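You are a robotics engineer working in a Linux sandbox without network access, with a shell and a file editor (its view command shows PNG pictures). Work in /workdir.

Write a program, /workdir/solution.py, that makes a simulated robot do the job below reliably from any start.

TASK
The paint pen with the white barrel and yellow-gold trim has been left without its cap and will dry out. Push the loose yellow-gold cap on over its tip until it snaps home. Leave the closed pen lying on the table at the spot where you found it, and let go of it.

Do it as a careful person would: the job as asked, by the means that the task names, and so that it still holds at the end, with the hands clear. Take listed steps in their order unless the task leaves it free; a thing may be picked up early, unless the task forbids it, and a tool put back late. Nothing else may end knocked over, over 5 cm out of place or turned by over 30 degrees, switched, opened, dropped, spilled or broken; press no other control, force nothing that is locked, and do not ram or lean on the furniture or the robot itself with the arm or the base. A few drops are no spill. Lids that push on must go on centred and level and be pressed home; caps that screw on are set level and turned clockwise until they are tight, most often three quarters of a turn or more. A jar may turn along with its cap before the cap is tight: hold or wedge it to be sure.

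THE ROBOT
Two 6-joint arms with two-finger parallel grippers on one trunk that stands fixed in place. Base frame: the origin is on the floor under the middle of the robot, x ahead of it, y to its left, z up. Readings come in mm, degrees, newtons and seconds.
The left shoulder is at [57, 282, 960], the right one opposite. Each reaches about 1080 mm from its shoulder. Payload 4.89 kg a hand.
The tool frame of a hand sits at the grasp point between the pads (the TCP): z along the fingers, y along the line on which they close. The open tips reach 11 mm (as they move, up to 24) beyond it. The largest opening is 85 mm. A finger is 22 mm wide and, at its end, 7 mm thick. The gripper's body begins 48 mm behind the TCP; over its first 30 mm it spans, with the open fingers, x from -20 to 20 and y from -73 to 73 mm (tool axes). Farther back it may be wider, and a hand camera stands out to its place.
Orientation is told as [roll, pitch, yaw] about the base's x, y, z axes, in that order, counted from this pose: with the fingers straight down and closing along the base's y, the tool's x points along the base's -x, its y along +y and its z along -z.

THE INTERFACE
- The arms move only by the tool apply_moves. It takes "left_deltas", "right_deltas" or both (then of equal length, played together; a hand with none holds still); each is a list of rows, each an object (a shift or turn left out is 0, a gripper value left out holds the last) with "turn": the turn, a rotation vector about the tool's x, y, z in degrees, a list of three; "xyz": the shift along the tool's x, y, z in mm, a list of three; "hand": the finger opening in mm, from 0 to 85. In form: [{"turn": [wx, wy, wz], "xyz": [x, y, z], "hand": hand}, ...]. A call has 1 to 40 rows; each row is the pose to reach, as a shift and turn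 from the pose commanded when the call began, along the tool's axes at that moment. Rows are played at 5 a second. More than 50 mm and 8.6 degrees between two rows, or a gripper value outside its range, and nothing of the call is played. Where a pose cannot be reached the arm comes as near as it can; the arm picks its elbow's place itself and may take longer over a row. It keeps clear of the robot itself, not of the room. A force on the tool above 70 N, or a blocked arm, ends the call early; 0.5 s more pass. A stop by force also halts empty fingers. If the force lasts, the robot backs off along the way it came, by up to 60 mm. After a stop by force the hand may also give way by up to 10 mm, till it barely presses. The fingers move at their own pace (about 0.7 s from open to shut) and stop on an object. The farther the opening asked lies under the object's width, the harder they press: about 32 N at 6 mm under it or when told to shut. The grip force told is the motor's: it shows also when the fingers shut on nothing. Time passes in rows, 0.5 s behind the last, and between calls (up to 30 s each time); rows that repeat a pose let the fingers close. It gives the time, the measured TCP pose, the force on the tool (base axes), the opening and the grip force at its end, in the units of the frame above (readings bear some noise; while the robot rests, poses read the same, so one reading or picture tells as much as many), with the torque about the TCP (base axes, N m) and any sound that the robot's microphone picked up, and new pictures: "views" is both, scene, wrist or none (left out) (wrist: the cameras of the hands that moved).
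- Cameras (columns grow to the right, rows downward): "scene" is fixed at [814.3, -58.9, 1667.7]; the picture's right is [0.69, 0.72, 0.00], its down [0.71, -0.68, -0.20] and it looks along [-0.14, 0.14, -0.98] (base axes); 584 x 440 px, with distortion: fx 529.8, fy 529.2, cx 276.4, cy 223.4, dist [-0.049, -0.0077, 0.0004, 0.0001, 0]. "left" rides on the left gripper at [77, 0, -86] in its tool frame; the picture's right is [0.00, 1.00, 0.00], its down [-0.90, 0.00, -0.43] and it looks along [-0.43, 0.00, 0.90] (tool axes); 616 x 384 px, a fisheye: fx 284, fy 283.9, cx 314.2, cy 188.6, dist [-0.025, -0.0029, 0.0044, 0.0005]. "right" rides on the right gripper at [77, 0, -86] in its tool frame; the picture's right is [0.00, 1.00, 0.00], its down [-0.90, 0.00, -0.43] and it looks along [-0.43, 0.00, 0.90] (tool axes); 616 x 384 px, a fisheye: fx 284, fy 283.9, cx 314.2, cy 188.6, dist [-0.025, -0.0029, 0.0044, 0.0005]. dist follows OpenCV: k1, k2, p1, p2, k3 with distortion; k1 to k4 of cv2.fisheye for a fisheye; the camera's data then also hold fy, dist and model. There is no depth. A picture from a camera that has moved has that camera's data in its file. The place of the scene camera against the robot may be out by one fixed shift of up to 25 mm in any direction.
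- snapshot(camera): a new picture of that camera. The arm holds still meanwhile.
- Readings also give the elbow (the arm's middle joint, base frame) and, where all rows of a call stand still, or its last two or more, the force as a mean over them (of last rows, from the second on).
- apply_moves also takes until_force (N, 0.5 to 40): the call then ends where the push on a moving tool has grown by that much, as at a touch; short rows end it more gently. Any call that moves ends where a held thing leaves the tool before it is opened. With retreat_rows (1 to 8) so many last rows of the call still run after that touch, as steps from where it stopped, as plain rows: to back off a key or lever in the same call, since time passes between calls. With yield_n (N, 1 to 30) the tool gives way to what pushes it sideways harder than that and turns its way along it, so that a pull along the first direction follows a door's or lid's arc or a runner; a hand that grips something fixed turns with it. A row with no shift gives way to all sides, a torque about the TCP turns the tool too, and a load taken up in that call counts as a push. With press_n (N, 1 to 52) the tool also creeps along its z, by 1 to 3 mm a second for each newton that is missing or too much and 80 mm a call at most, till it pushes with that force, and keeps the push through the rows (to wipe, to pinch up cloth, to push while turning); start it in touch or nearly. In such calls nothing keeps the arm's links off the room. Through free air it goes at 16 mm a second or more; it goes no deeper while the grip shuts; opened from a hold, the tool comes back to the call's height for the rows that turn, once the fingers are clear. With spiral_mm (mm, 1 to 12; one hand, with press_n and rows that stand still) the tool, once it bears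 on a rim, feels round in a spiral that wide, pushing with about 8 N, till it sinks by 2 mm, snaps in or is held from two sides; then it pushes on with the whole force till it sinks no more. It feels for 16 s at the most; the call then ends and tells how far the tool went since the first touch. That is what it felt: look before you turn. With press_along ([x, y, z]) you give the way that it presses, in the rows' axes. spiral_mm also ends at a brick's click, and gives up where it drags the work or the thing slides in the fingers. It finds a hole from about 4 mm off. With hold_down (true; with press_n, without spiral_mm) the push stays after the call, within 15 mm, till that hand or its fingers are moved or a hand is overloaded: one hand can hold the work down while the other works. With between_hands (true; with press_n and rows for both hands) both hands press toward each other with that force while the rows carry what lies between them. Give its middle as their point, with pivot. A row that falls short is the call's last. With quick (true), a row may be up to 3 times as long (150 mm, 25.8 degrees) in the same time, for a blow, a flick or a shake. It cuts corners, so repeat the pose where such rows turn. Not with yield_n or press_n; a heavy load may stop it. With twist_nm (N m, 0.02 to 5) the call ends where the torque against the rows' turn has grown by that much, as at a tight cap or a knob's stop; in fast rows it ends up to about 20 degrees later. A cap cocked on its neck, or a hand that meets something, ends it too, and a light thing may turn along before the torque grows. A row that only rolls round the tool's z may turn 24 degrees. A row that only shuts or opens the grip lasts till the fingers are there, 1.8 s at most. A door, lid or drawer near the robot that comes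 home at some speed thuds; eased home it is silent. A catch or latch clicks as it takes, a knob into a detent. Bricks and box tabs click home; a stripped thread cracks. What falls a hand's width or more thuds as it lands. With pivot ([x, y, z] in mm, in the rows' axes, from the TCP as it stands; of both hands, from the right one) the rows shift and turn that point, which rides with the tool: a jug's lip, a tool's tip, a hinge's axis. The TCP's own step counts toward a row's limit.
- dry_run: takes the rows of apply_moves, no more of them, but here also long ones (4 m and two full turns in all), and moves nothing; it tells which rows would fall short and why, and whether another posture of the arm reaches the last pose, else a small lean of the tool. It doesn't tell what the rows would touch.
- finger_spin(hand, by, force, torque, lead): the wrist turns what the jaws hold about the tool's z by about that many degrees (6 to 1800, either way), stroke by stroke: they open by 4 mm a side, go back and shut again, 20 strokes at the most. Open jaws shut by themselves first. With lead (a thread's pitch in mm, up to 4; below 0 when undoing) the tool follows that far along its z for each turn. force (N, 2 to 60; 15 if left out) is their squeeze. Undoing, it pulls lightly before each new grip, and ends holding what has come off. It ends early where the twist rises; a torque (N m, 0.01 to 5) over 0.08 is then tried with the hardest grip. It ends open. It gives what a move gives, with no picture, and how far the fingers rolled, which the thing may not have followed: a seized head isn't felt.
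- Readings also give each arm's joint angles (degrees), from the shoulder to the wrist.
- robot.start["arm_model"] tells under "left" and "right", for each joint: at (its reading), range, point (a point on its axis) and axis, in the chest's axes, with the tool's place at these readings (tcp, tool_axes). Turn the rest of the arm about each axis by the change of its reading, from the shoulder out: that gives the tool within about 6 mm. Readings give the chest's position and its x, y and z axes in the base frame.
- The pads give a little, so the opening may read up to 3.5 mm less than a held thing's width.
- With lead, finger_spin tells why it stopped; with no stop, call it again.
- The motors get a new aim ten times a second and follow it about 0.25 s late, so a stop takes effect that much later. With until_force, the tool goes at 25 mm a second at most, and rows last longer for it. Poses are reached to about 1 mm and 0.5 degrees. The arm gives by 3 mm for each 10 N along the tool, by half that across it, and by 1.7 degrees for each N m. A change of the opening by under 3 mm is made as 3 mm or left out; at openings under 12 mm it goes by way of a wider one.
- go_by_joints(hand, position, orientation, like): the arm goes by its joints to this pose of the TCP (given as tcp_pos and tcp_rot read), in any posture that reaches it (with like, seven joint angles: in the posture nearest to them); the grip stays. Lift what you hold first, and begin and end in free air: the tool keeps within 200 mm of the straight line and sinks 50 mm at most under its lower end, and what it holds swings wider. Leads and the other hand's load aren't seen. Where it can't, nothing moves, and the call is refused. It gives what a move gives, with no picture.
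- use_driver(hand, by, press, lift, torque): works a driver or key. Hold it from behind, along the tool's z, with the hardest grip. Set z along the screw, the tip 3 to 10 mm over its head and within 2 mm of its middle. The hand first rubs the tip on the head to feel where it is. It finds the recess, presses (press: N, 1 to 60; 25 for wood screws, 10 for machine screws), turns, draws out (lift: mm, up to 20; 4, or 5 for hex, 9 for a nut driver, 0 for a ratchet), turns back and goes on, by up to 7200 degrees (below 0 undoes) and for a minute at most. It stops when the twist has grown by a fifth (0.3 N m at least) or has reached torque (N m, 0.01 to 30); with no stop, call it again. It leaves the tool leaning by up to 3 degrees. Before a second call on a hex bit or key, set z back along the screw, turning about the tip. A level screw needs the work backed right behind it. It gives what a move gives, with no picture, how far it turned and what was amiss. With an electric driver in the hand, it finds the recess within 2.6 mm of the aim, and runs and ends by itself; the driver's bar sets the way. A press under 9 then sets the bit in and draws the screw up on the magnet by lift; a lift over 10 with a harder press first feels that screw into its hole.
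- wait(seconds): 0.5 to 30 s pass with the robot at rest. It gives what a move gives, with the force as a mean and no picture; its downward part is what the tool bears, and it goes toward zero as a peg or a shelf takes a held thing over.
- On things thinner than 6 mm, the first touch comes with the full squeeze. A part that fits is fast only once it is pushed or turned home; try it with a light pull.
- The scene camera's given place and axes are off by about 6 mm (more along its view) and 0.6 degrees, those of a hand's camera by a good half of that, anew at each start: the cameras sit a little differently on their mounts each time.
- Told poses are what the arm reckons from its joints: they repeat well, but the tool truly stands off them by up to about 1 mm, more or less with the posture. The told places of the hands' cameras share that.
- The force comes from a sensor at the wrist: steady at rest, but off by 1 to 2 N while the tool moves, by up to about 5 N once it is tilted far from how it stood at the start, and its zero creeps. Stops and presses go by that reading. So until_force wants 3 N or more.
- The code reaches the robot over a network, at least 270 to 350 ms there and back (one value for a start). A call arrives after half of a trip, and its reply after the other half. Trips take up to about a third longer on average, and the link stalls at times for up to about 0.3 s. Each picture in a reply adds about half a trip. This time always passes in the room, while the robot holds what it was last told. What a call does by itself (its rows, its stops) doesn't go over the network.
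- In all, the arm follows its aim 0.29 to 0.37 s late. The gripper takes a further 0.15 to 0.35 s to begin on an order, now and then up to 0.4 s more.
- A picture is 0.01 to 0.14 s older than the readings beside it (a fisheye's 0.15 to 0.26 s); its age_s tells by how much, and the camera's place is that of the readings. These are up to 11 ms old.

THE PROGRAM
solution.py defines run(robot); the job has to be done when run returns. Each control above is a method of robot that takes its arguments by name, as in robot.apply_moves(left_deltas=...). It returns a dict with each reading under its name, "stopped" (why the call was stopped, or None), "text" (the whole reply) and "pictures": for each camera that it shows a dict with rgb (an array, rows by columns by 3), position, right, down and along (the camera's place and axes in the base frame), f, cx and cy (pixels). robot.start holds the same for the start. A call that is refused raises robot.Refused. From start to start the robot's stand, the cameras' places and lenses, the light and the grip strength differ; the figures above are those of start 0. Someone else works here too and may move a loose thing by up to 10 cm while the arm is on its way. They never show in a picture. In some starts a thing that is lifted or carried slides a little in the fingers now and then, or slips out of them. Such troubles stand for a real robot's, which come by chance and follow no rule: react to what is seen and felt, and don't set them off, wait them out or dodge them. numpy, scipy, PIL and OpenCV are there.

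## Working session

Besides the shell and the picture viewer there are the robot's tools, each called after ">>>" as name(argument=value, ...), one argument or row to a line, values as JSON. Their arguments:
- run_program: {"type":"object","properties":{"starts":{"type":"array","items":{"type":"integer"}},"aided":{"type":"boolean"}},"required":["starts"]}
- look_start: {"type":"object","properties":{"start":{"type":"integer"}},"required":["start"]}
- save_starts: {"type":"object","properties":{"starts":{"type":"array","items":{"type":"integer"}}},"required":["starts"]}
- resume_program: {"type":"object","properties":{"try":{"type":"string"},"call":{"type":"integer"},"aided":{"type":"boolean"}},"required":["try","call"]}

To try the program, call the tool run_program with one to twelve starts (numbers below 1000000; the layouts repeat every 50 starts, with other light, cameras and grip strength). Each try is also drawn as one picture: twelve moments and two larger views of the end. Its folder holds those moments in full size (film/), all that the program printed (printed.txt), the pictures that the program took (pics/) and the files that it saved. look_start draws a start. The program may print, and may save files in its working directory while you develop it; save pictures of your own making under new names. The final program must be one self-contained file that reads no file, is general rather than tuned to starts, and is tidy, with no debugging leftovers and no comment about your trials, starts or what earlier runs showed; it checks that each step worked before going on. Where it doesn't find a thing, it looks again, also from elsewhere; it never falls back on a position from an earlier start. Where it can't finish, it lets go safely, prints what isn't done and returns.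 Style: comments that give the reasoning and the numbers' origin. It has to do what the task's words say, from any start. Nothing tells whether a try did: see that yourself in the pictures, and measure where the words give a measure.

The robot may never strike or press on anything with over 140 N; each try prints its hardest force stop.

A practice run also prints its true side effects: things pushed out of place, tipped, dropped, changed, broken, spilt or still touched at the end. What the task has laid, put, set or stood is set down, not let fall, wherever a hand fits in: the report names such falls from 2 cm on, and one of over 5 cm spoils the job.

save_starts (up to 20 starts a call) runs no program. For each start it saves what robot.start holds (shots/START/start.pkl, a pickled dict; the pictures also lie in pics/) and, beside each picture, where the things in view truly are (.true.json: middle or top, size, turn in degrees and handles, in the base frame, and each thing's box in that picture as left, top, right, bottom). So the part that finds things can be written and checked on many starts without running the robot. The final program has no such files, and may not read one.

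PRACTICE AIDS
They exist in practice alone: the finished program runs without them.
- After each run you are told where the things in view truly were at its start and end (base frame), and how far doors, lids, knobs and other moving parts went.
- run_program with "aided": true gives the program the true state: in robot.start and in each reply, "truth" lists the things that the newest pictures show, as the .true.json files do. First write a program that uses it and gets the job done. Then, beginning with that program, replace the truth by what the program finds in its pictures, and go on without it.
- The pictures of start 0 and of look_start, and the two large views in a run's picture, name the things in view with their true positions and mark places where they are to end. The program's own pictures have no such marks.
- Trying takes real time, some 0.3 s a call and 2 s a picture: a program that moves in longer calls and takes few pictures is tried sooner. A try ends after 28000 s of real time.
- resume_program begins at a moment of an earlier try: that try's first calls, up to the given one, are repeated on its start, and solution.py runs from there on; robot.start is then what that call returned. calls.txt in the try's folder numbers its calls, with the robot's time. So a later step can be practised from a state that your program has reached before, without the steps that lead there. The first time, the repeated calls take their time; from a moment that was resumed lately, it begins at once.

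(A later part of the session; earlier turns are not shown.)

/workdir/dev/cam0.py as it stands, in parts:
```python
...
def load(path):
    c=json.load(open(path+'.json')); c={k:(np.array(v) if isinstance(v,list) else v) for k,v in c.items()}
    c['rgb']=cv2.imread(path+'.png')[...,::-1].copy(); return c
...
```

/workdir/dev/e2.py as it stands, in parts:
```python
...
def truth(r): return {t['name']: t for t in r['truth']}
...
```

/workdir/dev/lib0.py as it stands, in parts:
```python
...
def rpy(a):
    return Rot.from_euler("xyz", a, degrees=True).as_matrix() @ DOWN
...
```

View /tmp/m.png

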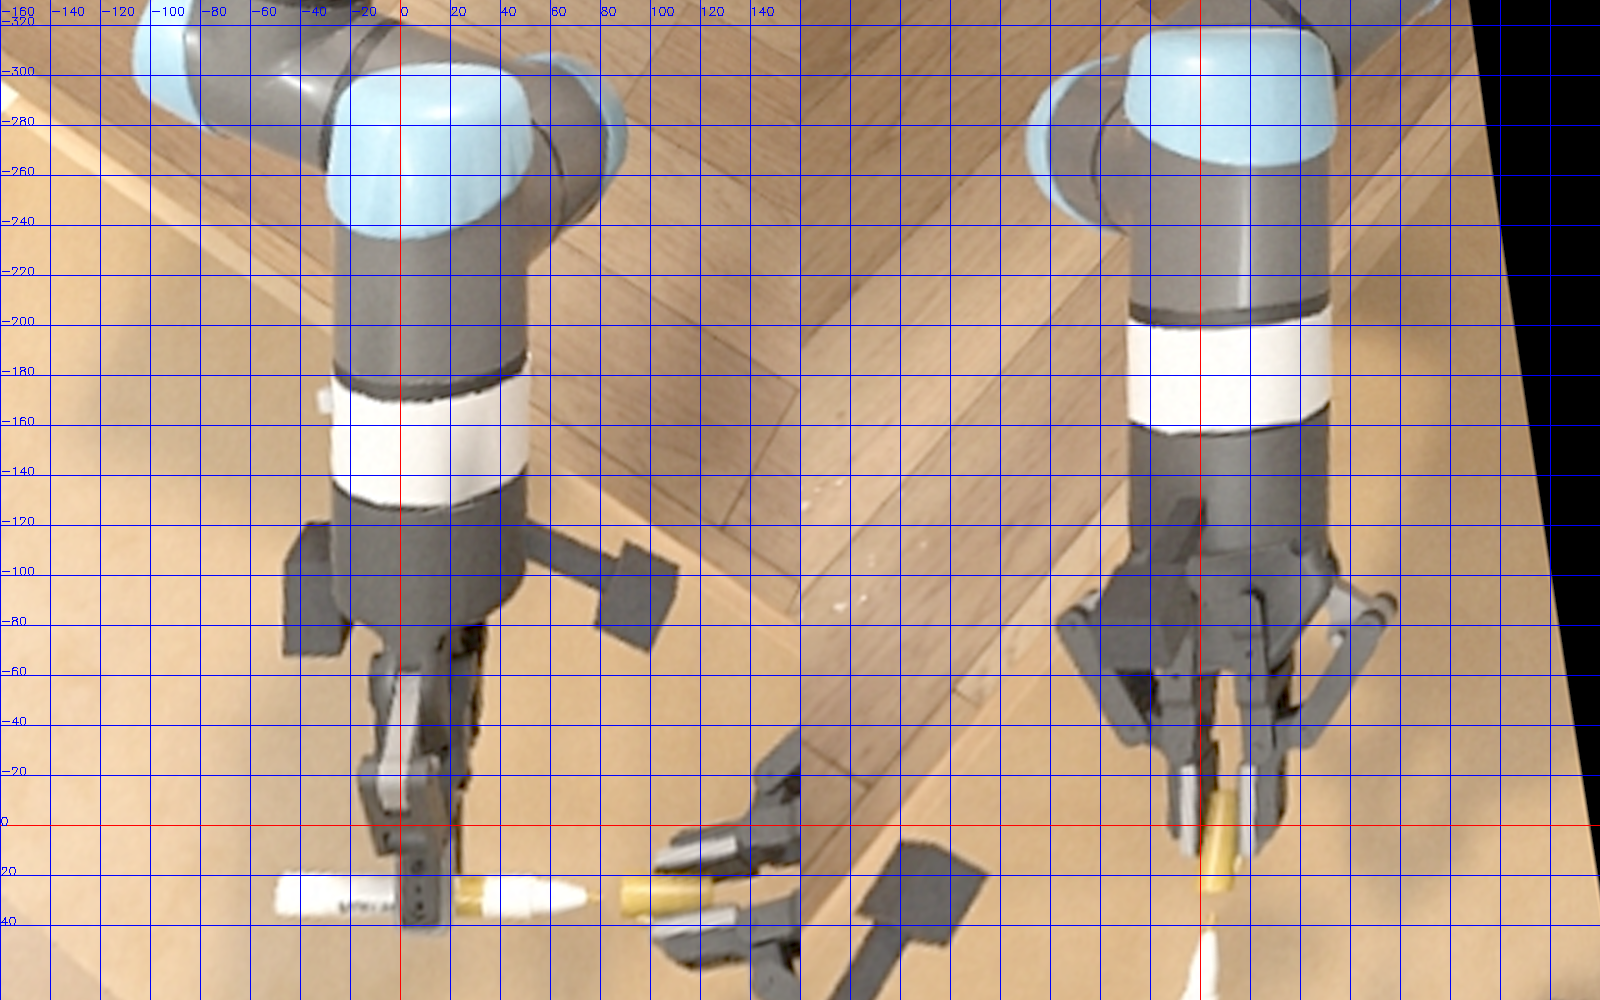

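View /tmp/m2.png

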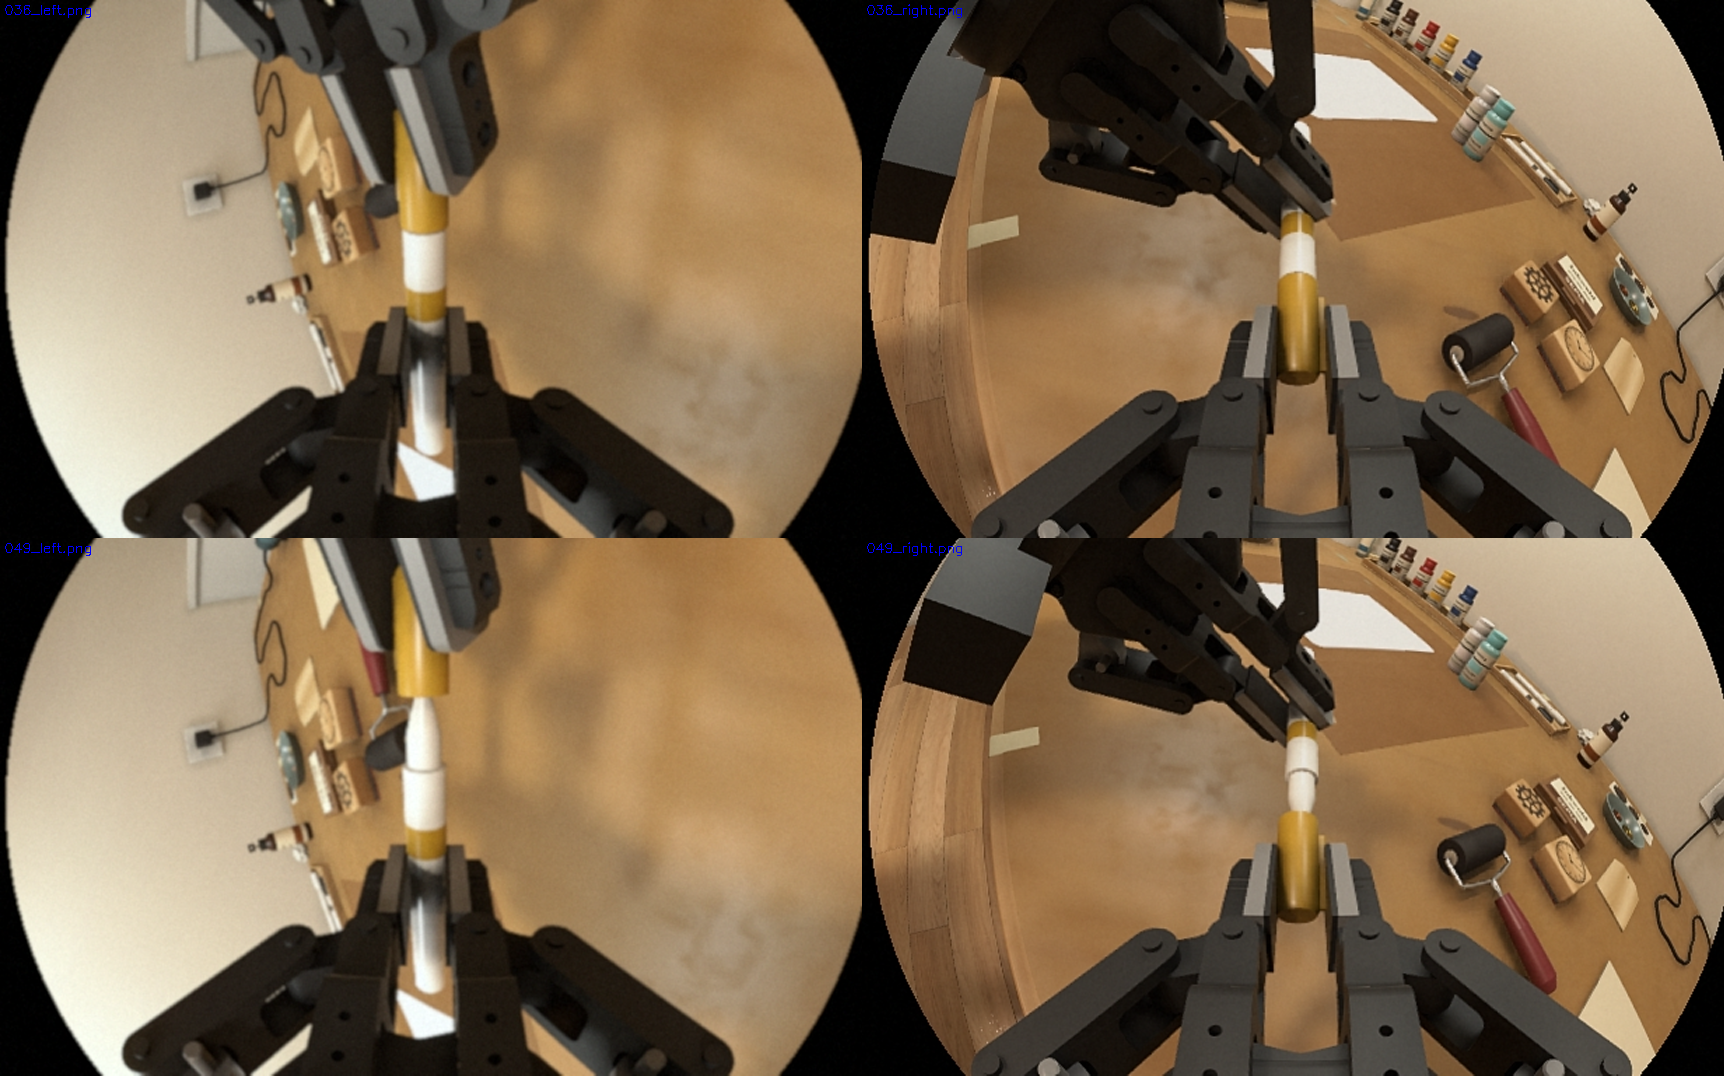

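```bash
cd /workdir/dev; cat > p1_geom.py <<'E'
import itertools

import cv2
import numpy as np
from scipy.spatial.transform import Rotation

# ---------------------------------------------------------------- geometry

UP = np.array([0.0, 0.0, 1.0])
X, Y, Z = np.eye(3)
FINGERS_DOWN = np.diag([-1.0, 1.0, -1.0])   # the tool's axes at roll = pitch = yaw = 0


class Setback(Exception):
    """A step did not work out; the job can go on from what is now in the hands."""


class GiveUp(Exception):
    """The job cannot be finished."""


def unit(v):
    v = np.asarray(v, float)
    return v / (np.linalg.norm(v, axis=-1, keepdims=True) + 1e-12)


def dot(a, b):
    return np.sum(a * b, axis=-1, keepdims=True)


def flat(v):
    """The level direction under v."""
    return unit(v * [1.0, 1.0, 0.0])


def turn(axis, degrees):
    """Rotation matrices about axis; axis and degrees may be stacks."""
    vector = unit(axis) * np.radians(np.asarray(degrees, float))[..., None]
    return Rotation.from_rotvec(vector.reshape(-1, 3)).as_matrix().reshape(vector.shape + (3,))


def apply(R, v):
    """R times v, for stacks of either."""
    return np.einsum("...ij,...j->...i", R, v)


def angle_between(a, b):
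    return np.degrees(np.arccos(np.clip(dot(unit(a), unit(b))[..., 0], -1, 1)))


def frame(z, towards_x):
    """Axes (as columns) with the given z, and x as near to towards_x as can be."""
    z = unit(z)
    x = unit(towards_x - z * dot(z, towards_x))
    return np.stack([x, np.cross(z, x), np.broadcast_to(z, x.shape)], axis=-1)


def grid(*values):
    """Every combination of the values, as one array for each."""
    return np.array(list(itertools.product(*values)), float).T


def aim_tool(in_tool, in_base, roll):
    """Tool axes that lay the tool's direction in_tool along in_base.

    At roll 0 the fingers point as steeply down as that allows; roll turns about in_base.
    """
    fingers = apply(turn(in_base, roll), -UP)
    return frame(in_base, fingers) @ frame(in_tool, Z).T


# ---------------------------------------------------------------- the arms

# Link sizes in mm, read off robot.start["arm_model"]; the arms are mirror images.
SIDE = {"left": -1.0, "right": 1.0}
OTHER = {"left": "right", "right": "left"}
UPPER_ARM, FOREARM, WRIST_ASIDE, WRIST_AHEAD, TOOL_LENGTH = 425.0, 392.0, 134.0, 100.0, 242.0
# The joints' ranges, less a margin. The stretched elbow (0) and the folded wrist (0 and 180)
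# are singular, so they get a wider one.
JOINT_LOW = np.array([-160.0, -85.0, 9.0, -55.0, 18.0, -171.0])
JOINT_HIGH = np.array([160.0, 105.0, 155.0, 262.0, 162.0, 171.0])

FINGER_TIP = 24.0       # the nearly shut tips stand this far beyond the TCP
FINGER_HALF_WIDTH = 11.0
FINGER_THICKNESS = 7.0
LENS = np.array([77.0, 0.0, -86.0])
# Balls (x, y, z, radius in the tool frame) that cover the hand as the cameras show it: fingers,
# their links, the body, the camera with its bracket, and the box opposite the camera.
HAND_BALLS = np.array([
    [0, 11, 12, 13], [0, -11, 12, 13], [0, 14, -8, 15], [0, -14, -8, 15],
    [0, 28, -25, 19], [0, -28, -25, 19], [0, 45, -48, 17], [0, -45, -48, 17],
    [0, 58, -70, 17], [0, -58, -70, 17], [0, 0, -72, 32], [0, 0, -105, 43],
    [0, 0, -145, 44], [0, 0, -190, 46], [0, 0, -250, 62],
    [84, 0, -100, 27], [55, 0, -118, 16], [-44, 0, -102, 28]], float)
FINGER_BALLS = 4        # the first so many may come down to the table


def shoulder(hand):
    """Where the arm's first two axes cross."""
    return np.array([60.0, -420.0 * SIDE[hand], 960.0])


def joints_for(hand, p, R):
    """The six joint angles for tool poses (stacks), elbow up as at the start; NaN if out of reach."""
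    s = SIDE[hand]
    wrist = p - TOOL_LENGTH * R[..., 2] - shoulder(hand)
    radius = np.maximum(np.hypot(wrist[..., 0], wrist[..., 1]), WRIST_ASIDE + 1)
    swing = np.arctan2(wrist[..., 1], wrist[..., 0]) - np.arcsin(s * WRIST_ASIDE / radius)
    # What is left of the tool's turn after the swing splits into the three wrist joints.
    M = turn(UP, -np.degrees(swing)) @ R @ FINGERS_DOWN
    pitch = np.arctan2(M[..., 0, 2], M[..., 2, 2])
    tilt = np.arcsin(np.clip(-M[..., 1, 2], -1, 1))
    spin = np.arctan2(M[..., 1, 0], M[..., 1, 1])
    ahead = np.sqrt(radius ** 2 - WRIST_ASIDE ** 2) - WRIST_AHEAD * np.cos(pitch)
    above = wrist[..., 2] + WRIST_AHEAD * np.sin(pitch)
    cosine = (ahead ** 2 + above ** 2 - UPPER_ARM ** 2 - FOREARM ** 2) / (2 * UPPER_ARM * FOREARM)
    elbow = np.where(np.abs(cosine) < 1, np.arccos(np.clip(cosine, -1, 1)), np.nan)
    lift = np.arctan2(ahead, above) - np.arctan2(FOREARM * np.sin(elbow),
                                                 UPPER_ARM + FOREARM * np.cos(elbow))
    return np.degrees(np.stack([s * swing, lift, elbow, lift + elbow - pitch,
                                np.pi / 2 - s * tilt, -s * spin], axis=-1))


def tool_axes(hand, q):
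    """The tool's axes at joint angles q (a stack)."""
    s = SIDE[hand]
    return (turn(Z, s * q[..., 0]) @ turn(Y, q[..., 1] + q[..., 2] - q[..., 3])
            @ turn(X, s * (90 - q[..., 4])) @ turn(Z, -s * q[..., 5]) @ FINGERS_DOWN)


def strain(hand, p, R):
    """0 for tool poses well inside the joints' ranges, rising near their ends, infinite beyond."""
    q = joints_for(hand, p, R)
    room = np.minimum(q - JOINT_LOW, JOINT_HIGH - q)
    cost = np.sum(np.clip(1 - room / 20, 0, 1) ** 2, axis=-1)
    return np.where(np.all(room > 0, axis=-1), cost, np.inf)


def body_balls(hand, p, R):
    """Middles and radii of the balls that cover hand, wrist and forearm at tool poses (stacks)."""
    q = np.nan_to_num(joints_for(hand, p, R))
    swing = turn(UP, SIDE[hand] * q[..., 0])
    bend = (p - TOOL_LENGTH * R[..., 2]
            - WRIST_AHEAD * apply(swing @ turn(Y, q[..., 1] + q[..., 2] - q[..., 3]), X))
    wrist = bend - SIDE[hand] * WRIST_ASIDE * swing[..., 1]
    forearm = apply(swing @ turn(Y, q[..., 1] + q[..., 2]), Z)
    arm = [bend, (bend + wrist) / 2, wrist] + [wrist - d * forearm for d in (90, 180, 270)]
    middles = p[..., None, :] + apply(R[..., None, :, :], HAND_BALLS[:, :3])
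    return (np.concatenate([middles, np.stack(arm, axis=-2)], axis=-2),
            np.concatenate([HAND_BALLS[:, 3], np.full(len(arm), 60.0)]))


def body_height(hand, p, R):
    """The z of the arm's lowest point, the fingers left out."""
    middles, radii = body_balls(hand, p, R)
    return np.min((middles[..., 2] - radii)[..., FINGER_BALLS:], axis=-1)


def tip_depth(R, opening):
    """How far the lowest corner of the fingertips lies under the TCP."""
    return (FINGER_HALF_WIDTH * np.abs(R[..., 2, 0]) - FINGER_TIP * R[..., 2, 2]
            + (opening / 2 + FINGER_THICKNESS) * np.abs(R[..., 2, 1]))


def gap_between(hand, p, R, other_p, other_R):
    """The least distance between the two arms."""
    a, radii = body_balls(hand, p, R)
    b, _ = body_balls(OTHER[hand], other_p, other_R)
    distance = np.linalg.norm(a[..., :, None, :] - b[..., None, :, :], axis=-1)
    return np.min(distance - radii[:, None] - radii, axis=(-2, -1))
E
cat > t5.py <<'E'
from p1_geom import *
import lib0
np.set_printoptions(precision=1,suppress=True)
p,R=np.array([880.8, 66.5, 869.5]),lib0.rpy([-55.1, 0.1, 59.5])
p2,R2=np.array([857.0, -3.0, 865.1]),lib0.rpy([40.0, 58.8, -84.9])
q=joints_for('left',p,R);print(q, np.abs(tool_axes('left',q)-R).max(), joints_for('right',p2,R2), np.abs(tool_axes('right',joints_for('right',p2,R2))-R2).max())
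print(body_balls('left',p,R)[0][-6:], body_height('left',p,R), body_height('right',p2,R2), gap_between('left',p,R,p2,R2), strain('left',p,R))
print(body_balls('left',np.array([589.9, 275.1, 996.5]),FINGERS_DOWN)[0][-6:])
print(body_balls('right',np.array([634.4, -292.9, 1052.3]),FINGERS_DOWN)[0][-6:])
E
python3 t5.py
```

```text
[ 10.2  54.8  80.2 188.3  73.4  78.1] 1.3342660309945131e-12 [  9.5  61.4  76.2 197.7  52.8 139.6] 1.6143753001074401e-12
[[ 651.1  178.   927.7]
 [ 662.9  243.9  927.7]
 [ 674.8  309.9  927.7]
 [ 612.1  321.1  991.4]
 [ 549.5  332.3 1055. ]
 [ 486.8  343.5 1118.6]] 841.8394075025258 814.4226007429331 33.439417217937034 0.0
[[ 489.9  277.2 1238.5]
 [ 491.3  344.1 1238.5]
 [ 492.7  411.1 1238.5]
 [ 408.7  412.8 1270.9]
 [ 324.8  414.6 1303.3]
 [ 240.8  416.3 1335.7]]
[[ 534.4 -291.7 1294.3]
 [ 533.6 -358.7 1294.3]
 [ 532.8 -425.7 1294.3]
 [ 444.8 -424.6 1312.9]
 [ 356.7 -423.6 1331.6]
 [ 268.7 -422.5 1350.2]]
```

```bash
cd /workdir/dev; python3 - <<'E'
s=open('p1_geom.py').read()
head=s[:s.index('# ---------------------------------------------------------------- the arms')]
head=head.replace('''    At roll 0 the fingers point as steeply down as that allows; roll turns about in_base.
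    """
    fingers = apply(turn(in_base, roll), -UP)
    return frame(in_base, fingers) @ frame(in_tool, Z).T
''','''    At roll 0 the fingers point as steeply down as that allows (or ahead, if in_base is plumb);
    roll turns them about in_base.
    """
    fingers = apply(turn(in_base, roll), 1e-4 * X - UP)
    return frame(in_base, fingers) @ np.swapaxes(frame(in_tool, Z), -1, -2)
''')
head=head.replace("import itertools\n","import itertools\nfrom collections import namedtuple\n")
open('p1_geom.py','w').write(head+'''# ---------------------------------------------------------------- pen and cap

# Sizes in mm, measured in close-up pictures. "end" is the end that joins the other part (the
# nib's point, the middle of the cap's mouth) and "axis" points out of it, so that the parts are
# lined up when their axes are opposite.
Thing = namedtuple("Thing", "name length radius")
PEN = Thing("pen", 126.0, 6.5)
CAP = Thing("cap", 35.0, 7.0)
SEAT = 28.0             # from the nib's point to the shoulder that the cap's mouth comes up to
Place = namedtuple("Place", "end axis")
Load = namedtuple("Load", "thing end axis")     # a held thing, in the tool frame


def middle(thing, place):
    return place.end - place.axis * thing.length / 2


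def stands(place):
    return abs(place.axis[2]) > 0.7


# ---------------------------------------------------------------- the arms

# Link sizes in mm, read off robot.start["arm_model"]; the arms are mirror images.
UPPER_ARM, FOREARM, WRIST_ASIDE, WRIST_AHEAD, TOOL_LENGTH = 425.0, 392.0, 134.0, 100.0, 242.0
# The joints' ranges, less a margin. The stretched elbow (0) and the folded wrist (0 and 180)
# are singular, so they get a wider one.
JOINT_LOW = np.array([-160.0, -85.0, 9.0, -55.0, 18.0, -171.0])
JOINT_HIGH = np.array([160.0, 105.0, 155.0, 262.0, 162.0, 171.0])

FINGER_TIP = 24.0       # the nearly shut tips stand this far beyond the TCP
FINGER_HALF_WIDTH = 11.0
FINGER_THICKNESS = 7.0
LENS = np.array([77.0, 0.0, -86.0])
# Balls (x, y, z, radius in the tool frame) that cover the hand as the cameras show it: fingers,
# their links, the body, the camera with its bracket, and the box opposite the camera.
HAND_BALLS = np.array([
    [0, 11, 12, 13], [0, -11, 12, 13], [0, 14, -8, 15], [0, -14, -8, 15],
    [0, 28, -25, 19], [0, -28, -25, 19], [0, 45, -48, 17], [0, -45, -48, 17],
    [0, 58, -70, 17], [0, -58, -70, 17], [0, 0, -72, 32], [0, 0, -105, 43],
    [0, 0, -145, 44], [0, 0, -190, 46], [0, 0, -250, 62],
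    [84, 0, -100, 27], [55, 0, -118, 16], [-44, 0, -102, 28]], float)
FINGER_BALLS = 4        # the first so many may come down to the table


def tip_depth(R, opening):
    """How far the lowest corner of the fingertips lies under the TCP."""
    return (FINGER_HALF_WIDTH * np.abs(R[..., 2, 0]) - FINGER_TIP * R[..., 2, 2]
            + (opening / 2 + FINGER_THICKNESS) * np.abs(R[..., 2, 1]))


def least_gap(a, b):
    """The least distance between two sets of balls, each (middles, radii)."""
    distance = np.linalg.norm(a[0][..., :, None, :] - b[0][..., None, :, :], axis=-1)
    return np.min(distance - a[1][:, None] - b[1], axis=(-2, -1))


class Arm:
    """One arm: its latest readings, what it holds, and a model of it for planning.

    The model's methods take stacks of tool poses (p, R).
    """

    def __init__(self, name, readings):
        self.name = name
        self.side = 1.0 if name == "right" else -1.0
        self.shoulder = np.array([60.0, -420.0 * self.side, 960.0])   # where axes 1 and 2 cross
        self.load = None
        self.read(readings)
        self.home = (self.p, self.R)

    def read(self, readings):
        self.p = np.array(readings[self.name + "_tcp_pos"], float)
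        angles = readings[self.name + "_tcp_rot"]
        self.R = Rotation.from_euler("xyz", angles, degrees=True).as_matrix() @ FINGERS_DOWN
        self.force = np.array(readings.get(self.name + "_mean force",
                                           readings[self.name + "_wrist_force"]), float)
        self.gap = readings[self.name + "_finger_gap"]

    def hold(self, thing, place):
        self.load = Load(thing, self.R.T @ (place.end - self.p), self.R.T @ place.axis)

    def held_place(self):
        return Place(self.p + self.R @ self.load.end, self.R @ self.load.axis)

    def joints(self, p, R):
        """The six joint angles, elbow up as at the start; NaN where the pose is out of reach."""
        wrist = p - TOOL_LENGTH * R[..., 2] - self.shoulder
        radius = np.maximum(np.hypot(wrist[..., 0], wrist[..., 1]), WRIST_ASIDE + 1)
        swing = (np.arctan2(wrist[..., 1], wrist[..., 0])
                 - np.arcsin(self.side * WRIST_ASIDE / radius))
        # What is left of the tool's turn after the swing splits into the three wrist joints.
        M = turn(UP, -np.degrees(swing)) @ R @ FINGERS_DOWN
        pitch = np.arctan2(M[..., 0, 2], M[..., 2, 2])
        tilt = np.arcsin(np.clip(-M[..., 1, 2], -1, 1))
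        spin = np.arctan2(M[..., 1, 0], M[..., 1, 1])
        ahead = np.sqrt(radius ** 2 - WRIST_ASIDE ** 2) - WRIST_AHEAD * np.cos(pitch)
        above = wrist[..., 2] + WRIST_AHEAD * np.sin(pitch)
        cos = (ahead ** 2 + above ** 2 - UPPER_ARM ** 2 - FOREARM ** 2) / (2 * UPPER_ARM * FOREARM)
        elbow = np.where(np.abs(cos) < 1, np.arccos(np.clip(cos, -1, 1)), np.nan)
        lift = np.arctan2(ahead, above) - np.arctan2(FOREARM * np.sin(elbow),
                                                     UPPER_ARM + FOREARM * np.cos(elbow))
        return np.degrees(np.stack([self.side * swing, lift, elbow, lift + elbow - pitch,
                                    np.pi / 2 - self.side * tilt, -self.side * spin], axis=-1))

    def tool_axes(self, q):
        return (turn(Z, self.side * q[..., 0]) @ turn(Y, q[..., 1] + q[..., 2] - q[..., 3])
                @ turn(X, self.side * (90 - q[..., 4])) @ turn(Z, -self.side * q[..., 5])
                @ FINGERS_DOWN)

    def strain(self, p, R):
        """0 well inside the joints' ranges, rising over their last 20 degrees, infinite beyond."""
        q = self.joints(p, R)
        room = np.minimum(q - JOINT_LOW, JOINT_HIGH - q)
        cost = np.sum(np.clip(1 - room / 20, 0, 1) ** 2, axis=-1)
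        return np.where(np.all(room > 0, axis=-1), cost, np.inf)

    def balls(self, p, R, with_load=False):
        """Middles and radii of the balls that cover hand, wrist and forearm."""
        q = np.nan_to_num(self.joints(p, R))
        swing = turn(UP, self.side * q[..., 0])
        bend = (p - TOOL_LENGTH * R[..., 2]
                - WRIST_AHEAD * apply(swing @ turn(Y, q[..., 1] + q[..., 2] - q[..., 3]), X))
        wrist = bend - self.side * WRIST_ASIDE * swing[..., 1]
        forearm = apply(swing @ turn(Y, q[..., 1] + q[..., 2]), Z)
        links = [bend, (bend + wrist) / 2, wrist] + [wrist - d * forearm for d in (90, 180, 270)]
        hand = HAND_BALLS
        if with_load and self.load:
            thing, end, axis = self.load
            hand = np.vstack([hand] + [[*(end - back * axis), thing.radius]
                                       for back in np.linspace(0, thing.length, 7)])
        middles = p[..., None, :] + apply(R[..., None, :, :], hand[:, :3])
        return (np.concatenate([middles, np.stack(links, axis=-2)], axis=-2),
                np.concatenate([hand[:, 3], np.full(len(links), 60.0)]))

    def lowest(self, p, R, with_load=False):
        """The z of the arm's lowest point, the fingers left out."""
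        middles, radii = self.balls(p, R, with_load)
        return np.min((middles[..., 2] - radii)[..., FINGER_BALLS:], axis=-1)


''')
E
cat > p2_plan.py <<'E'
# ---------------------------------------------------------------- planning

Grasp = namedtuple("Grasp", "p R cost fit_to_join")
PEN_PINCH = 66.0        # behind the nib: about the pen's middle, and the band stays in sight
CAP_PINCH = 26.0        # behind the mouth: about 12 mm of the cap stay in sight
STANDING_DEPTH = 14.0   # a standing cap is held this far beyond the TCP, well inside the pads


def plan_grasp(arm, thing, place, table):
    """The best grasp that the arm reaches, or None.

    The fingers close across the thing. "lean" is the angle from the fingers' direction to the
    thing's axis, towards the hand camera; "roll" turns the hand about the thing's axis. The
    things lie near the end of the arms' reach, so the hand often has to lean outward.
    """
    if stands(place):
        lean, roll = grid(range(20, 61, 5), range(-60, 61, 10))
        cost = np.abs(lean - 35) / 30 + np.abs(roll) / 120
        fit = np.ones(len(lean), bool)
    else:
        lean, roll = grid([*range(45, 140, 5), *range(-135, -40, 15)], np.arange(-40, 41, 2.5))
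        # Rolled, one fingertip meets the table early and the grip gets shallow (by 1 mm for
        # each 4 degrees), so that counts more than leaning along the thing.
        fit = (np.abs(roll) <= 15) & (lean >= 55) & (lean <= 115)
        cost = np.abs(roll) / 12 + np.abs(np.abs(lean) - 90) / 30 + 5 * ~fit
    in_tool = apply(turn(Y, lean), Z)
    R = aim_tool(in_tool, np.broadcast_to(place.axis, in_tool.shape), roll)
    pinch = place.end - place.axis * (PEN_PINCH if thing is PEN else CAP_PINCH)
    if stands(place):
        depth = np.full(len(lean), STANDING_DEPTH)
    else:
        depth = (table + 0.7 + tip_depth(R, 2 * thing.radius) - pinch[2]) / -R[:, 2, 2]
    p = pinch - depth[:, None] * R[..., 2]
    cost = cost + 2 * np.maximum(arm.strain(p, R), arm.strain(p + 25 * UP, R))
    cost[arm.lowest(p, R) < table + 4] = np.inf
    best = np.argmin(cost)
    return Grasp(p[best], R[best], cost[best], fit[best]) if np.isfinite(cost[best]) else None


def plan_join(pen_arm, cap_arm, work_spot):
    """Where and how to hold the parts for joining: (nib, pen's axis, pen hand's R, cap hand's R).

    It is done low over the table, so that a part that slips out stays on it. The hands are rolled
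    against each other about the pen, so that their cameras see the joint from two sides and
    against the plain table top.
    """
    heading, rise, height, nearer = grid(range(-180, 180, 15), (-15, 0, 15), (70, 100), (0, 25, 50))
    axis = apply(turn(UP, heading) @ turn(Y, -rise), X)[:, None]
    nib = (work_spot + height[:, None] * UP - nearer[:, None] * X)[:, None]
    rolls = np.arange(-90.0, 91.0, 15.0)

    def rate(arm, direction, stations):
        R = aim_tool(arm.load.axis, direction + np.zeros((len(rolls), 3)), rolls)
        p = nib - apply(R, arm.load.end)
        sight = nib - p - apply(R, LENS)
        cost = (2 * np.max([arm.strain(p + d * axis, R) for d in stations], axis=0)
                + np.clip(angle_between(sight, -UP) - 35, 0, None) / 15
                + np.nansum(np.abs(arm.joints(p, R) - arm.joints(arm.p, arm.R)), axis=-1) / 600)
        cost[arm.lowest(p, R, with_load=True) < work_spot[2] + 25] = np.inf
        return p, R, cost, np.cross(sight, axis)

    # The stations along the pen cover the approach, and the way that both arms give in the push.
    pen_p, pen_R, pen_cost, pen_plane = rate(pen_arm, axis, (10, -20))
    cap_p, cap_R, cap_cost, cap_plane = rate(cap_arm, -axis, (45, -SEAT - 40))
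    crossing = angle_between(pen_plane[:, :, None], cap_plane[:, None, :])
    cost = (pen_cost[:, :, None] + cap_cost[:, None, :]
            + np.clip(np.abs(crossing - 90) - 15, 0, None) / 10
            + (np.abs(rise) / 60 + height / 100 + nearer / 100)[:, None, None])
    cost[np.abs(crossing - 90) > 45] = np.inf
    k, i, j = np.unravel_index(np.argsort(cost, axis=None)[:1500], cost.shape)
    seated = cap_arm.balls(cap_p[k, j] - (SEAT + 8) * axis[k, 0], cap_R[k, j])
    good = np.isfinite(cost[k, i, j])
    good &= least_gap(pen_arm.balls(pen_p[k, i], pen_R[k, i]), seated) > 10
    if not good.any():
        return None
    k, i, j = k[good][0], i[good][0], j[good][0]
    return nib[k, 0], axis[k, 0], pen_R[k, i], cap_R[k, j]


def plan_path(arm, other, p, R, table):
    """Poses from where the arm is to (p, R), clear of the table and the other arm, or None.

    The tool turns as it would with evenly moving joints, which is the way round that the wrist's
    range allows. The TCP goes straight, or bowed upward, backward or outward if it must.
    """
    q_from, q_to = arm.joints(arm.p, arm.R), arm.joints(p, R)
    if np.isnan(q_from + q_to).any():
        return None
    swept = Rotation.from_matrix(arm.tool_axes(np.linspace(q_from, q_to, 21)))
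    degrees = np.degrees(np.max((swept[:-1].inv() * swept[1:]).magnitude())) * 20
    obstacle = other.balls(other.p, other.R, with_load=True)
    for up, back, out in sorted(itertools.product((0, 40, 110), (0, 30, 80, 180), (0, 80, 200)),
                                key=sum):
        length = np.linalg.norm(p - arm.p) + 2 * np.linalg.norm([up, back, out])
        # Eased at both ends, the fastest row is 1.5 times the mean: 39 mm or 7.5 degrees.
        t = np.linspace(0, 1, 2 + int(max(length / 26, degrees / 5)))[:, None]
        t = t * t * (3 - 2 * t)
        ps = (arm.p + t * (p - arm.p)
              + np.sin(np.pi * t) * (up * UP - back * X - out * arm.side * Y))
        Rs = arm.tool_axes(q_from + t * (q_to - q_from))
        height = np.minimum(arm.lowest(ps, Rs, with_load=True), ps[:, 2] - tip_depth(Rs, 30))
        gap = least_gap(arm.balls(ps, Rs, with_load=True), obstacle)
        # Either end may be closer to the table or the other arm than the way between should be.
        if (np.all(np.isfinite(arm.strain(ps[1:], Rs[1:])))
                and np.all(np.abs(np.diff(arm.joints(ps, Rs), axis=0)) < 25)
                and height.min() > min(table + 35, height[0] - 3, height[-1] - 3)
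                and gap.min() > min(25, gap[0] - 3, max(gap[-1] - 3, 5))):
            return list(zip(ps[1:], Rs[1:]))
    return None


E
cat > t6.py <<'E'
exec(open('p1_geom.py').read()+open('p2_plan.py').read())
import pickle,json,time
np.set_printoptions(precision=1,suppress=True)
for s in range(5):
    d=pickle.load(open(f'../shots/{s}/start.pkl','rb'))
    c=np.array(json.load(open(f'../shots/{s}/pics/000_scene.true.json'))['things'][0]['centre']);c[2]=766.5
    L,Rr=Arm('left',d),Arm('right',d)
    ax=unit([0.017,1,0]); pen=Place(c+63*ax,ax); cap=Place(c+[9,-212,-6.5],-UP)
    t=time.time()
    for arm,th,pl,o in((Rr,CAP,cap,L),(L,PEN,pen,Rr)):
        g=plan_grasp(arm,th,pl,760); print(s,th.name,g.p,g.R[:,2].round(2)*100,round(g.cost,2),g.fit_to_join,arm.joints(g.p,g.R))
        P=plan_path(arm,o,g.p+25*UP,g.R,760); print('  path',P and len(P))
        arm.p,arm.R=g.p,g.R; arm.hold(th,pl); arm.p=arm.p+[-30,-80*(arm is Rr),60]
        print('  ',arm.load[1:],arm.strain(arm.p,arm.R))
    nib,a,RP,RC=plan_join(L,Rr,np.array([c[0]+4,c[1]-106,760]))
    pp=nib-RP@L.load.end; pc=nib+45*a-RC@Rr.load.end
    print('  join',nib,a*100,RP[:,2]*100,RC[:,2]*100,L.joints(pp,RP),Rr.joints(pc,RC),angle_between(nib-pp-RP@LENS,-UP),angle_between(nib+45*a-pc-RC@LENS,-UP))
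    P=plan_path(L,Rr,pp,RP,760); print('  path',P and len(P)); L.p,L.R=pp,RP
    P=plan_path(Rr,L,pc,RC,760); print('  path',P and len(P), time.time()-t)
E
python3 t6.py
```

```text
0 cap [872.  -99.  797.5] [ 57.   0. -82.] 0.0 True [ 15.1  56.3  74.4 164.8  98.6  12.5]
  path 15
   (array([14.9,  0. , 35.3]), array([0.6, 0. , 0.8])) 0.0
0 pen [870.9 110.  784.7] [   0.   -0. -100.] 0.0 True [ 12.   64.5  42.8 107.3  90.  -78.9]
  path 19
   (array([66. ,  0. , 18.2]), array([1., 0., 0.])) 0.0
  join [875.   7. 830.] [-96.6 -25.9   0. ] [ 18.3 -68.3 -70.7] [ 71.7  48.9 -49.7] [  5.7  66.9  45.  131.4  48.6  28.2] [  14.5   55.5   91.5  205.7   72.9 -155. ] 45.31720486910038 40.05593883727048
  path 25
  path 36 0.14926624298095703
1 cap [872.  -49.  797.5] [ 57.   0. -82.] 0.0 True [ 18.8  58.8  68.9 161.3 100.7  15.6]
  path 15
   (array([14.9,  0. , 35.3]), array([0.6, 0. , 0.8])) 0.0
1 pen [870.9 160.  784.7] [   0.   -0. -100.] 0.0 True [  8.7  61.5  48.9 110.3  90.  -82.3]
  path 19
   (array([66. ,  0. , 18.2]), array([1., 0., 0.])) 0.0
  join [875.  57. 830.] [-93.3 -25.   25.9] [  0.6 -73.  -68.3] [ 56.6  44.9 -69.2] [  1.5  71.2  35.  108.3  43.1  23.6] [  18.6   50.8   83.3  178.6   75.8 -152. ] 45.05792827065718 30.63604260915344
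  path 25
  path 35 0.09435772895812988
2 cap [972.  -99.  797.5] [ 57.   0. -82.] 0.0 True [ 13.3  68.2  48.9 151.3  97.6  11. ]
  path 18
   (array([14.9,  0. , 35.3]), array([0.6, 0. , 0.8])) 0.0
2 pen [965.4 110.1 787.4] [ 26.  -0. -97.] 1.26 True [ 11.5  73.7  28.7 117.1  92.7 -79.8]
  path 19
   (array([66. ,  0. , 21.6]), array([ 1., -0.,  0.])) 0.0
  join [925.   7. 830.] [-48.3 -83.7  25.9] [ 52.1 -51.2 -68.3] [  8.3  71.7 -69.2] [  6.6  63.5  60.9 164.6  63.3  82.7] [  3.5  59.6  55.7 125.7  44.7 146.4] 45.11145515498195 30.6330257577187
  path 35
  path 34 0.10165238380432129
3 cap [922.  -99.  797.5] [ 57.   0. -82.] 0.0 True [ 14.2  61.7  62.9 158.7  98.1  11.7]
  path 14
   (array([14.9,  0. , 35.3]), array([0.6, 0. , 0.8])) 0.0
3 pen [920.1 110.  785.3] [   4.   -0. -100.] 0.33 True [ 11.5  73.2  25.5 101.2  90.5 -79.5]
  path 19
   (array([66. , -0. , 18.8]), array([ 1., -0.,  0.])) 0.0
  join [900.   7. 830.] [-96.6 -25.9   0. ] [ 18.3 -68.3 -70.7] [ 71.7  48.9 -49.7] [  5.5  71.6  35.1 126.1  48.5  27.9] [  13.9   57.3   87.   202.8   72.4 -155.3] 45.313734304606584 40.05593883727048
  path 25
  path 36 0.09983396530151367
4 cap [ 922.  -149.   797.5] [ 57.   0. -82.] 0.0 True [ 10.6  59.4  67.8 161.8  96.    8.7]
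  path 17
   (array([14.9,  0. , 35.3]), array([0.6, 0. , 0.8])) 0.0
4 pen [918.3  60.  786.3] [ 13.  -0. -99.] 0.67 True [ 14.9  73.1  27.2 107.6  91.8 -76.1]
  path 19
   (array([66. ,  0. , 19.9]), array([ 1., -0.,  0.])) 0.0
  join [925. -43. 830.] [-48.3 -83.7  25.9] [ 52.1 -51.2 -68.3] [  8.3  71.7 -69.2] [ 10.2  66.2  55.6 163.2  65.7  85.8] [ -0.   57.6  58.7 123.2  44.2 141.5] 45.08705243118624 30.6330257577187
  path 35
  path 34 0.1020810604095459
```

```bash
cd /workdir/dev; python3 - <<'E'
s=open('p2_plan.py').read()
s=s.replace("cost = np.abs(roll) / 12 + np.abs(np.abs(lean) - 90) / 30 + 5 * ~fit","cost = (roll / 10) ** 2 + ((np.abs(lean) - 90) / 22) ** 2 + 5 * ~fit")
s=s.replace("nib = (work_spot + height[:, None] * UP - nearer[:, None] * X)[:, None]","nib = (work_spot + height[:, None] * UP - nearer[:, None] * X)[:, None] + SEAT * axis")
open('p2_plan.py','w').write(s)
E
python3 t6.py | grep -E "pen|join"
cat > g1.py <<'E'
import pickle
LOG=[]
def extra(r):
    return [l for l in r['text'].split('\n') if not any(k in l for k in ('joint','elbow','chest','tcp_','wrist_force','mean force','ft_torque','finger_gap','grip_force','time_s'))]
class Rig:
    def __init__(s, robot):
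        s.robot=robot; s.L=Arm('left',robot.start); s.R=Arm('right',robot.start); s.truth={}; s.note(robot.start)
    def note(s,r):
        for t in r.get('truth',[]): s.truth[t['name']]=t
    def other(s,a): return s.R if a is s.L else s.L
    def rows(s,arm,rows,**kw):
        r=s.robot.apply_moves(**{arm.name+'_deltas':rows},**kw); s.L.read(r); s.R.read(r)
        if r['stopped'] or extra(r): print('   ',arm.name,r['time_s'],r['stopped'],extra(r),arm.force,arm.gap)
        return r
    def play(s,arm,poses,opening=None,**kw):
        while poses:
            part,poses=poses[:22],poses[22:]
            rows=[dict(xyz=(arm.R.T@(p-arm.p)).tolist(),turn=Rotation.from_matrix(arm.R.T@R).as_rotvec(degrees=True).tolist(),**({} if opening is None else {'hand':opening})) for p,R in part]
            r=s.rows(arm,rows,**kw)
            if r['stopped']: break
        return r
    def travel(s,arm,p,R,opening=None):
        return s.play(arm,plan_path(arm,s.other(arm),p,R,760),opening)
    def glide(s,arm,p,R=None,step=10,**kw):
        R=arm.R if R is None else R
        n=int(np.ceil(max(np.linalg.norm(p-arm.p)/step,1))); rv=Rotation.from_matrix(arm.R.T@R).as_rotvec()
        return s.play(arm,[(arm.p+(p-arm.p)*k/n,arm.R@Rotation.from_rotvec(rv*k/n).as_matrix()) for k in range(1,n+1)],**kw)
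    def grip(s,arm,w): return s.rows(arm,[{'hand':w}]*2)
    def snap(s,cam,tag):
        r=s.robot.snapshot(camera=cam); s.note(r)
        LOG.append(dict(tag=tag,cam=cam,pic=r['pictures'][cam],truth=dict(s.truth),L=(s.L.p,s.L.R,s.L.gap,s.L.load and tuple(s.L.load[1:])),R=(s.R.p,s.R.R,s.R.gap,s.R.load and tuple(s.R.load[1:]))))
    def place(s,th):
        if th is PEN:
            t=s.truth['paint pen']; a=turn(UP,t['yaw'])@Y; c=np.array(t['centre']); c[2]=766.5; return Place(c+63*a,a)
        t=s.truth['pen cap']; c=np.array(t['centre']); c[2]=760; return Place(c,-UP)
def run(robot):
    np.set_printoptions(precision=1,suppress=True)
    try: go(robot)
    finally: pickle.dump(LOG,open('log.pkl','wb'))
def go(robot):
    s=Rig(robot); L,R=s.L,s.R
    if 'pen cap' not in s.truth: s.truth['pen cap']={'centre':np.array(s.truth['paint pen']['centre'])+[9,-212,11]}
    work=(middle(PEN,s.place(PEN))+s.place(CAP).end)/2; work[2]=760
    for arm,th in ((R,CAP),(L,PEN)):
        for up in (130,60,25):
            pl=s.place(th); g=plan_grasp(arm,th,pl,760)
            if g is None: print('NO GRASP',th,pl); return
            p=g.p+up*(UP if th is PEN else -g.R[:,2])
            while not arm.strain(p,g.R)<1: p=p-5*X
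            s.travel(arm,p,g.R,32); s.snap(arm.name,f'{th.name}{up}')
            if np.linalg.norm(s.place(th).end-pl.end)>2: print('MOVED',th.name,up,pl,s.place(th),s.truth['pen cap' if th is CAP else 'paint pen'])
        pl=s.place(th); g=plan_grasp(arm,th,pl,760)
        if np.linalg.norm(g.p-arm.p)>40: s.travel(arm,g.p+25*UP,g.R)
        if th is PEN:
            s.glide(arm,g.p+6*UP,g.R); s.snap(arm.name,'pen6'); s.grip(arm,18)
            s.glide(arm,g.p-5*UP,step=1,until_force=3)
            print('touch',arm.p[2]-tip_depth(arm.R,18),arm.force,g.R[:,2]*100,arm.joints(arm.p,arm.R))
            s.glide(arm,arm.p+0.8*UP); print('after',arm.p[2]-tip_depth(arm.R,18),arm.force)
        else:
            s.glide(arm,g.p,g.R); s.snap(arm.name,'cap0')
        s.grip(arm,0); arm.hold(th,pl); print('gap',arm.gap,arm.force,arm.load[1:])
        s.glide(arm,arm.p+[-10,0,40]); s.snap(arm.name,th.name+'_lifted')
        if th is CAP: s.travel(arm,work+[-30,-220,85],arm.R)
    nib,a,RP,RC=plan_join(L,R,work)
    s.travel(L,nib-RP@L.load.end,RP); s.travel(R,nib+45*a-RC@R.load.end,RC)
    s.glide(R,nib+10*a-RC@R.load.end,RC); s.snap('left','join10'); s.snap('right','join10')
    print('pen',middle(PEN,L.held_place()),s.truth['paint pen']['centre'],s.truth['paint pen']['tilt'],'cap',middle(CAP,R.held_place()),s.truth['pen cap']['centre'],s.truth['pen cap']['tilt'],a*100,L.gap,R.gap)
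    if np.linalg.norm(middle(PEN,L.held_place())-s.truth['paint pen']['centre'])>4 or np.linalg.norm(middle(CAP,R.held_place())-s.truth['pen cap']['centre'])>4: print('OFF'); return
    f0=R.force
    s.glide(R,R.p-45*a,step=3,until_force=6)
    print('depth',(L.held_place().end-R.held_place().end)@a,R.force-f0,(R.force-f0)@a)
    for k in range(10):
        r=s.rows(R,[{'xyz':(R.R.T@(-a*4)).tolist()}]*3)
        print('   ',round((L.held_place().end-R.held_place().end)@a,1),round((R.force-f0)@a,1),end=';')
        if r.get('heard'): break
    s.glide(R,R.p+a*((R.force-f0)@a)/1.15); print('relaxed',R.force-f0)
    s.snap('left','closed'); s.snap('right','closed')
    s.grip(R,32); R.load=None; s.glide(R,R.p-30*R.R[:,2]); s.snap('left','closed2'); s.snap('right','closed2')
    s.travel(R,work+[-60,-220,120],FINGERS_DOWN@turn(Y,-30))
    s.travel(L,g.p+25*UP,g.R); s.glide(L,g.p-5*UP,step=2,until_force=4); print('down',L.p-g.p,L.force)
    s.grip(L,24); L.load=None; s.glide(L,L.p+[-10,0,50]); s.snap('left','laid50')
    s.travel(L,*L.home); s.snap('scene','end')
E
cat p1_geom.py p2_plan.py g1.py > ../solution.py
```

```text
0 pen [870.9 110.  784.7] [   0.   -0. -100.] 0.0 True [ 12.   64.5  42.8 107.3  90.  -78.9]
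  join [848.9  -0.  837.2] [-93.3 -25.   25.9] [  0.6 -73.  -68.3] [ 56.6  44.9 -69.2] [  5.3  68.5  40.7 115.4  43.4  29.2] [  14.5   45.2   93.8  182.6   73.  -155.1] 45.05792827065718 30.63604260915344
1 pen [870.9 160.  784.7] [   0.   -0. -100.] 0.0 True [  8.7  61.5  48.9 110.3  90.  -82.3]
  join [848.9  50.  837.2] [-93.3 -25.   25.9] [  0.6 -73.  -68.3] [ 56.6  44.9 -69.2] [  2.   65.9  45.  113.6  43.1  24.4] [  18.7   47.6   88.8  180.9   75.9 -151.9] 45.05792827065718 30.63604260915344
2 pen [967.2 114.  788.2] [ 17. -18. -97.] 1.38 True [  8.4  75.2  24.3 110.7  81.4 -82.6]
  join [898.9  -0.  837.2] [-93.3 -25.   25.9] [ 16.8 -67.6 -71.8] [ 55.8  56.9 -60.4] [  6.   72.1  34.6 125.   49.1  38.2] [  10.8   51.5   85.7  184.5   62.9 -143.8] 43.208110568926635 43.55129691797185
3 pen [920.1 111.7 786.1] [   4.   -9. -100.] 0.12 True [ 10.1  71.3  29.8 104.3  85.5 -80.9]
  join [911.5 -16.4 837.2] [-48.3 -83.7  25.9] [ 56.1 -43.7 -70.3] [  8.3  71.7 -69.2] [ 10.1  61.9  62.8 166.5  70.6  85.8] [  1.9  56.2  60.9 125.9  44.4 144.2] 43.88946560099458 30.6330257577187
4 pen [919.2  61.8 786.7] [  9.  -9. -99.] 0.4 True [ 13.4  73.5  25.9 105.4  86.2 -77.6]
  join [911.5 -66.4 837.2] [-48.3 -83.7  25.9] [ 36.2 -37.  -85.6] [ -0.8  79.7 -60.4] [ 14.   66.   43.9 137.2  74.3  83.2] [ -3.1  57.8  57.6 110.6  37.3 142.9] 29.412833447464937 43.54814137660803
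```

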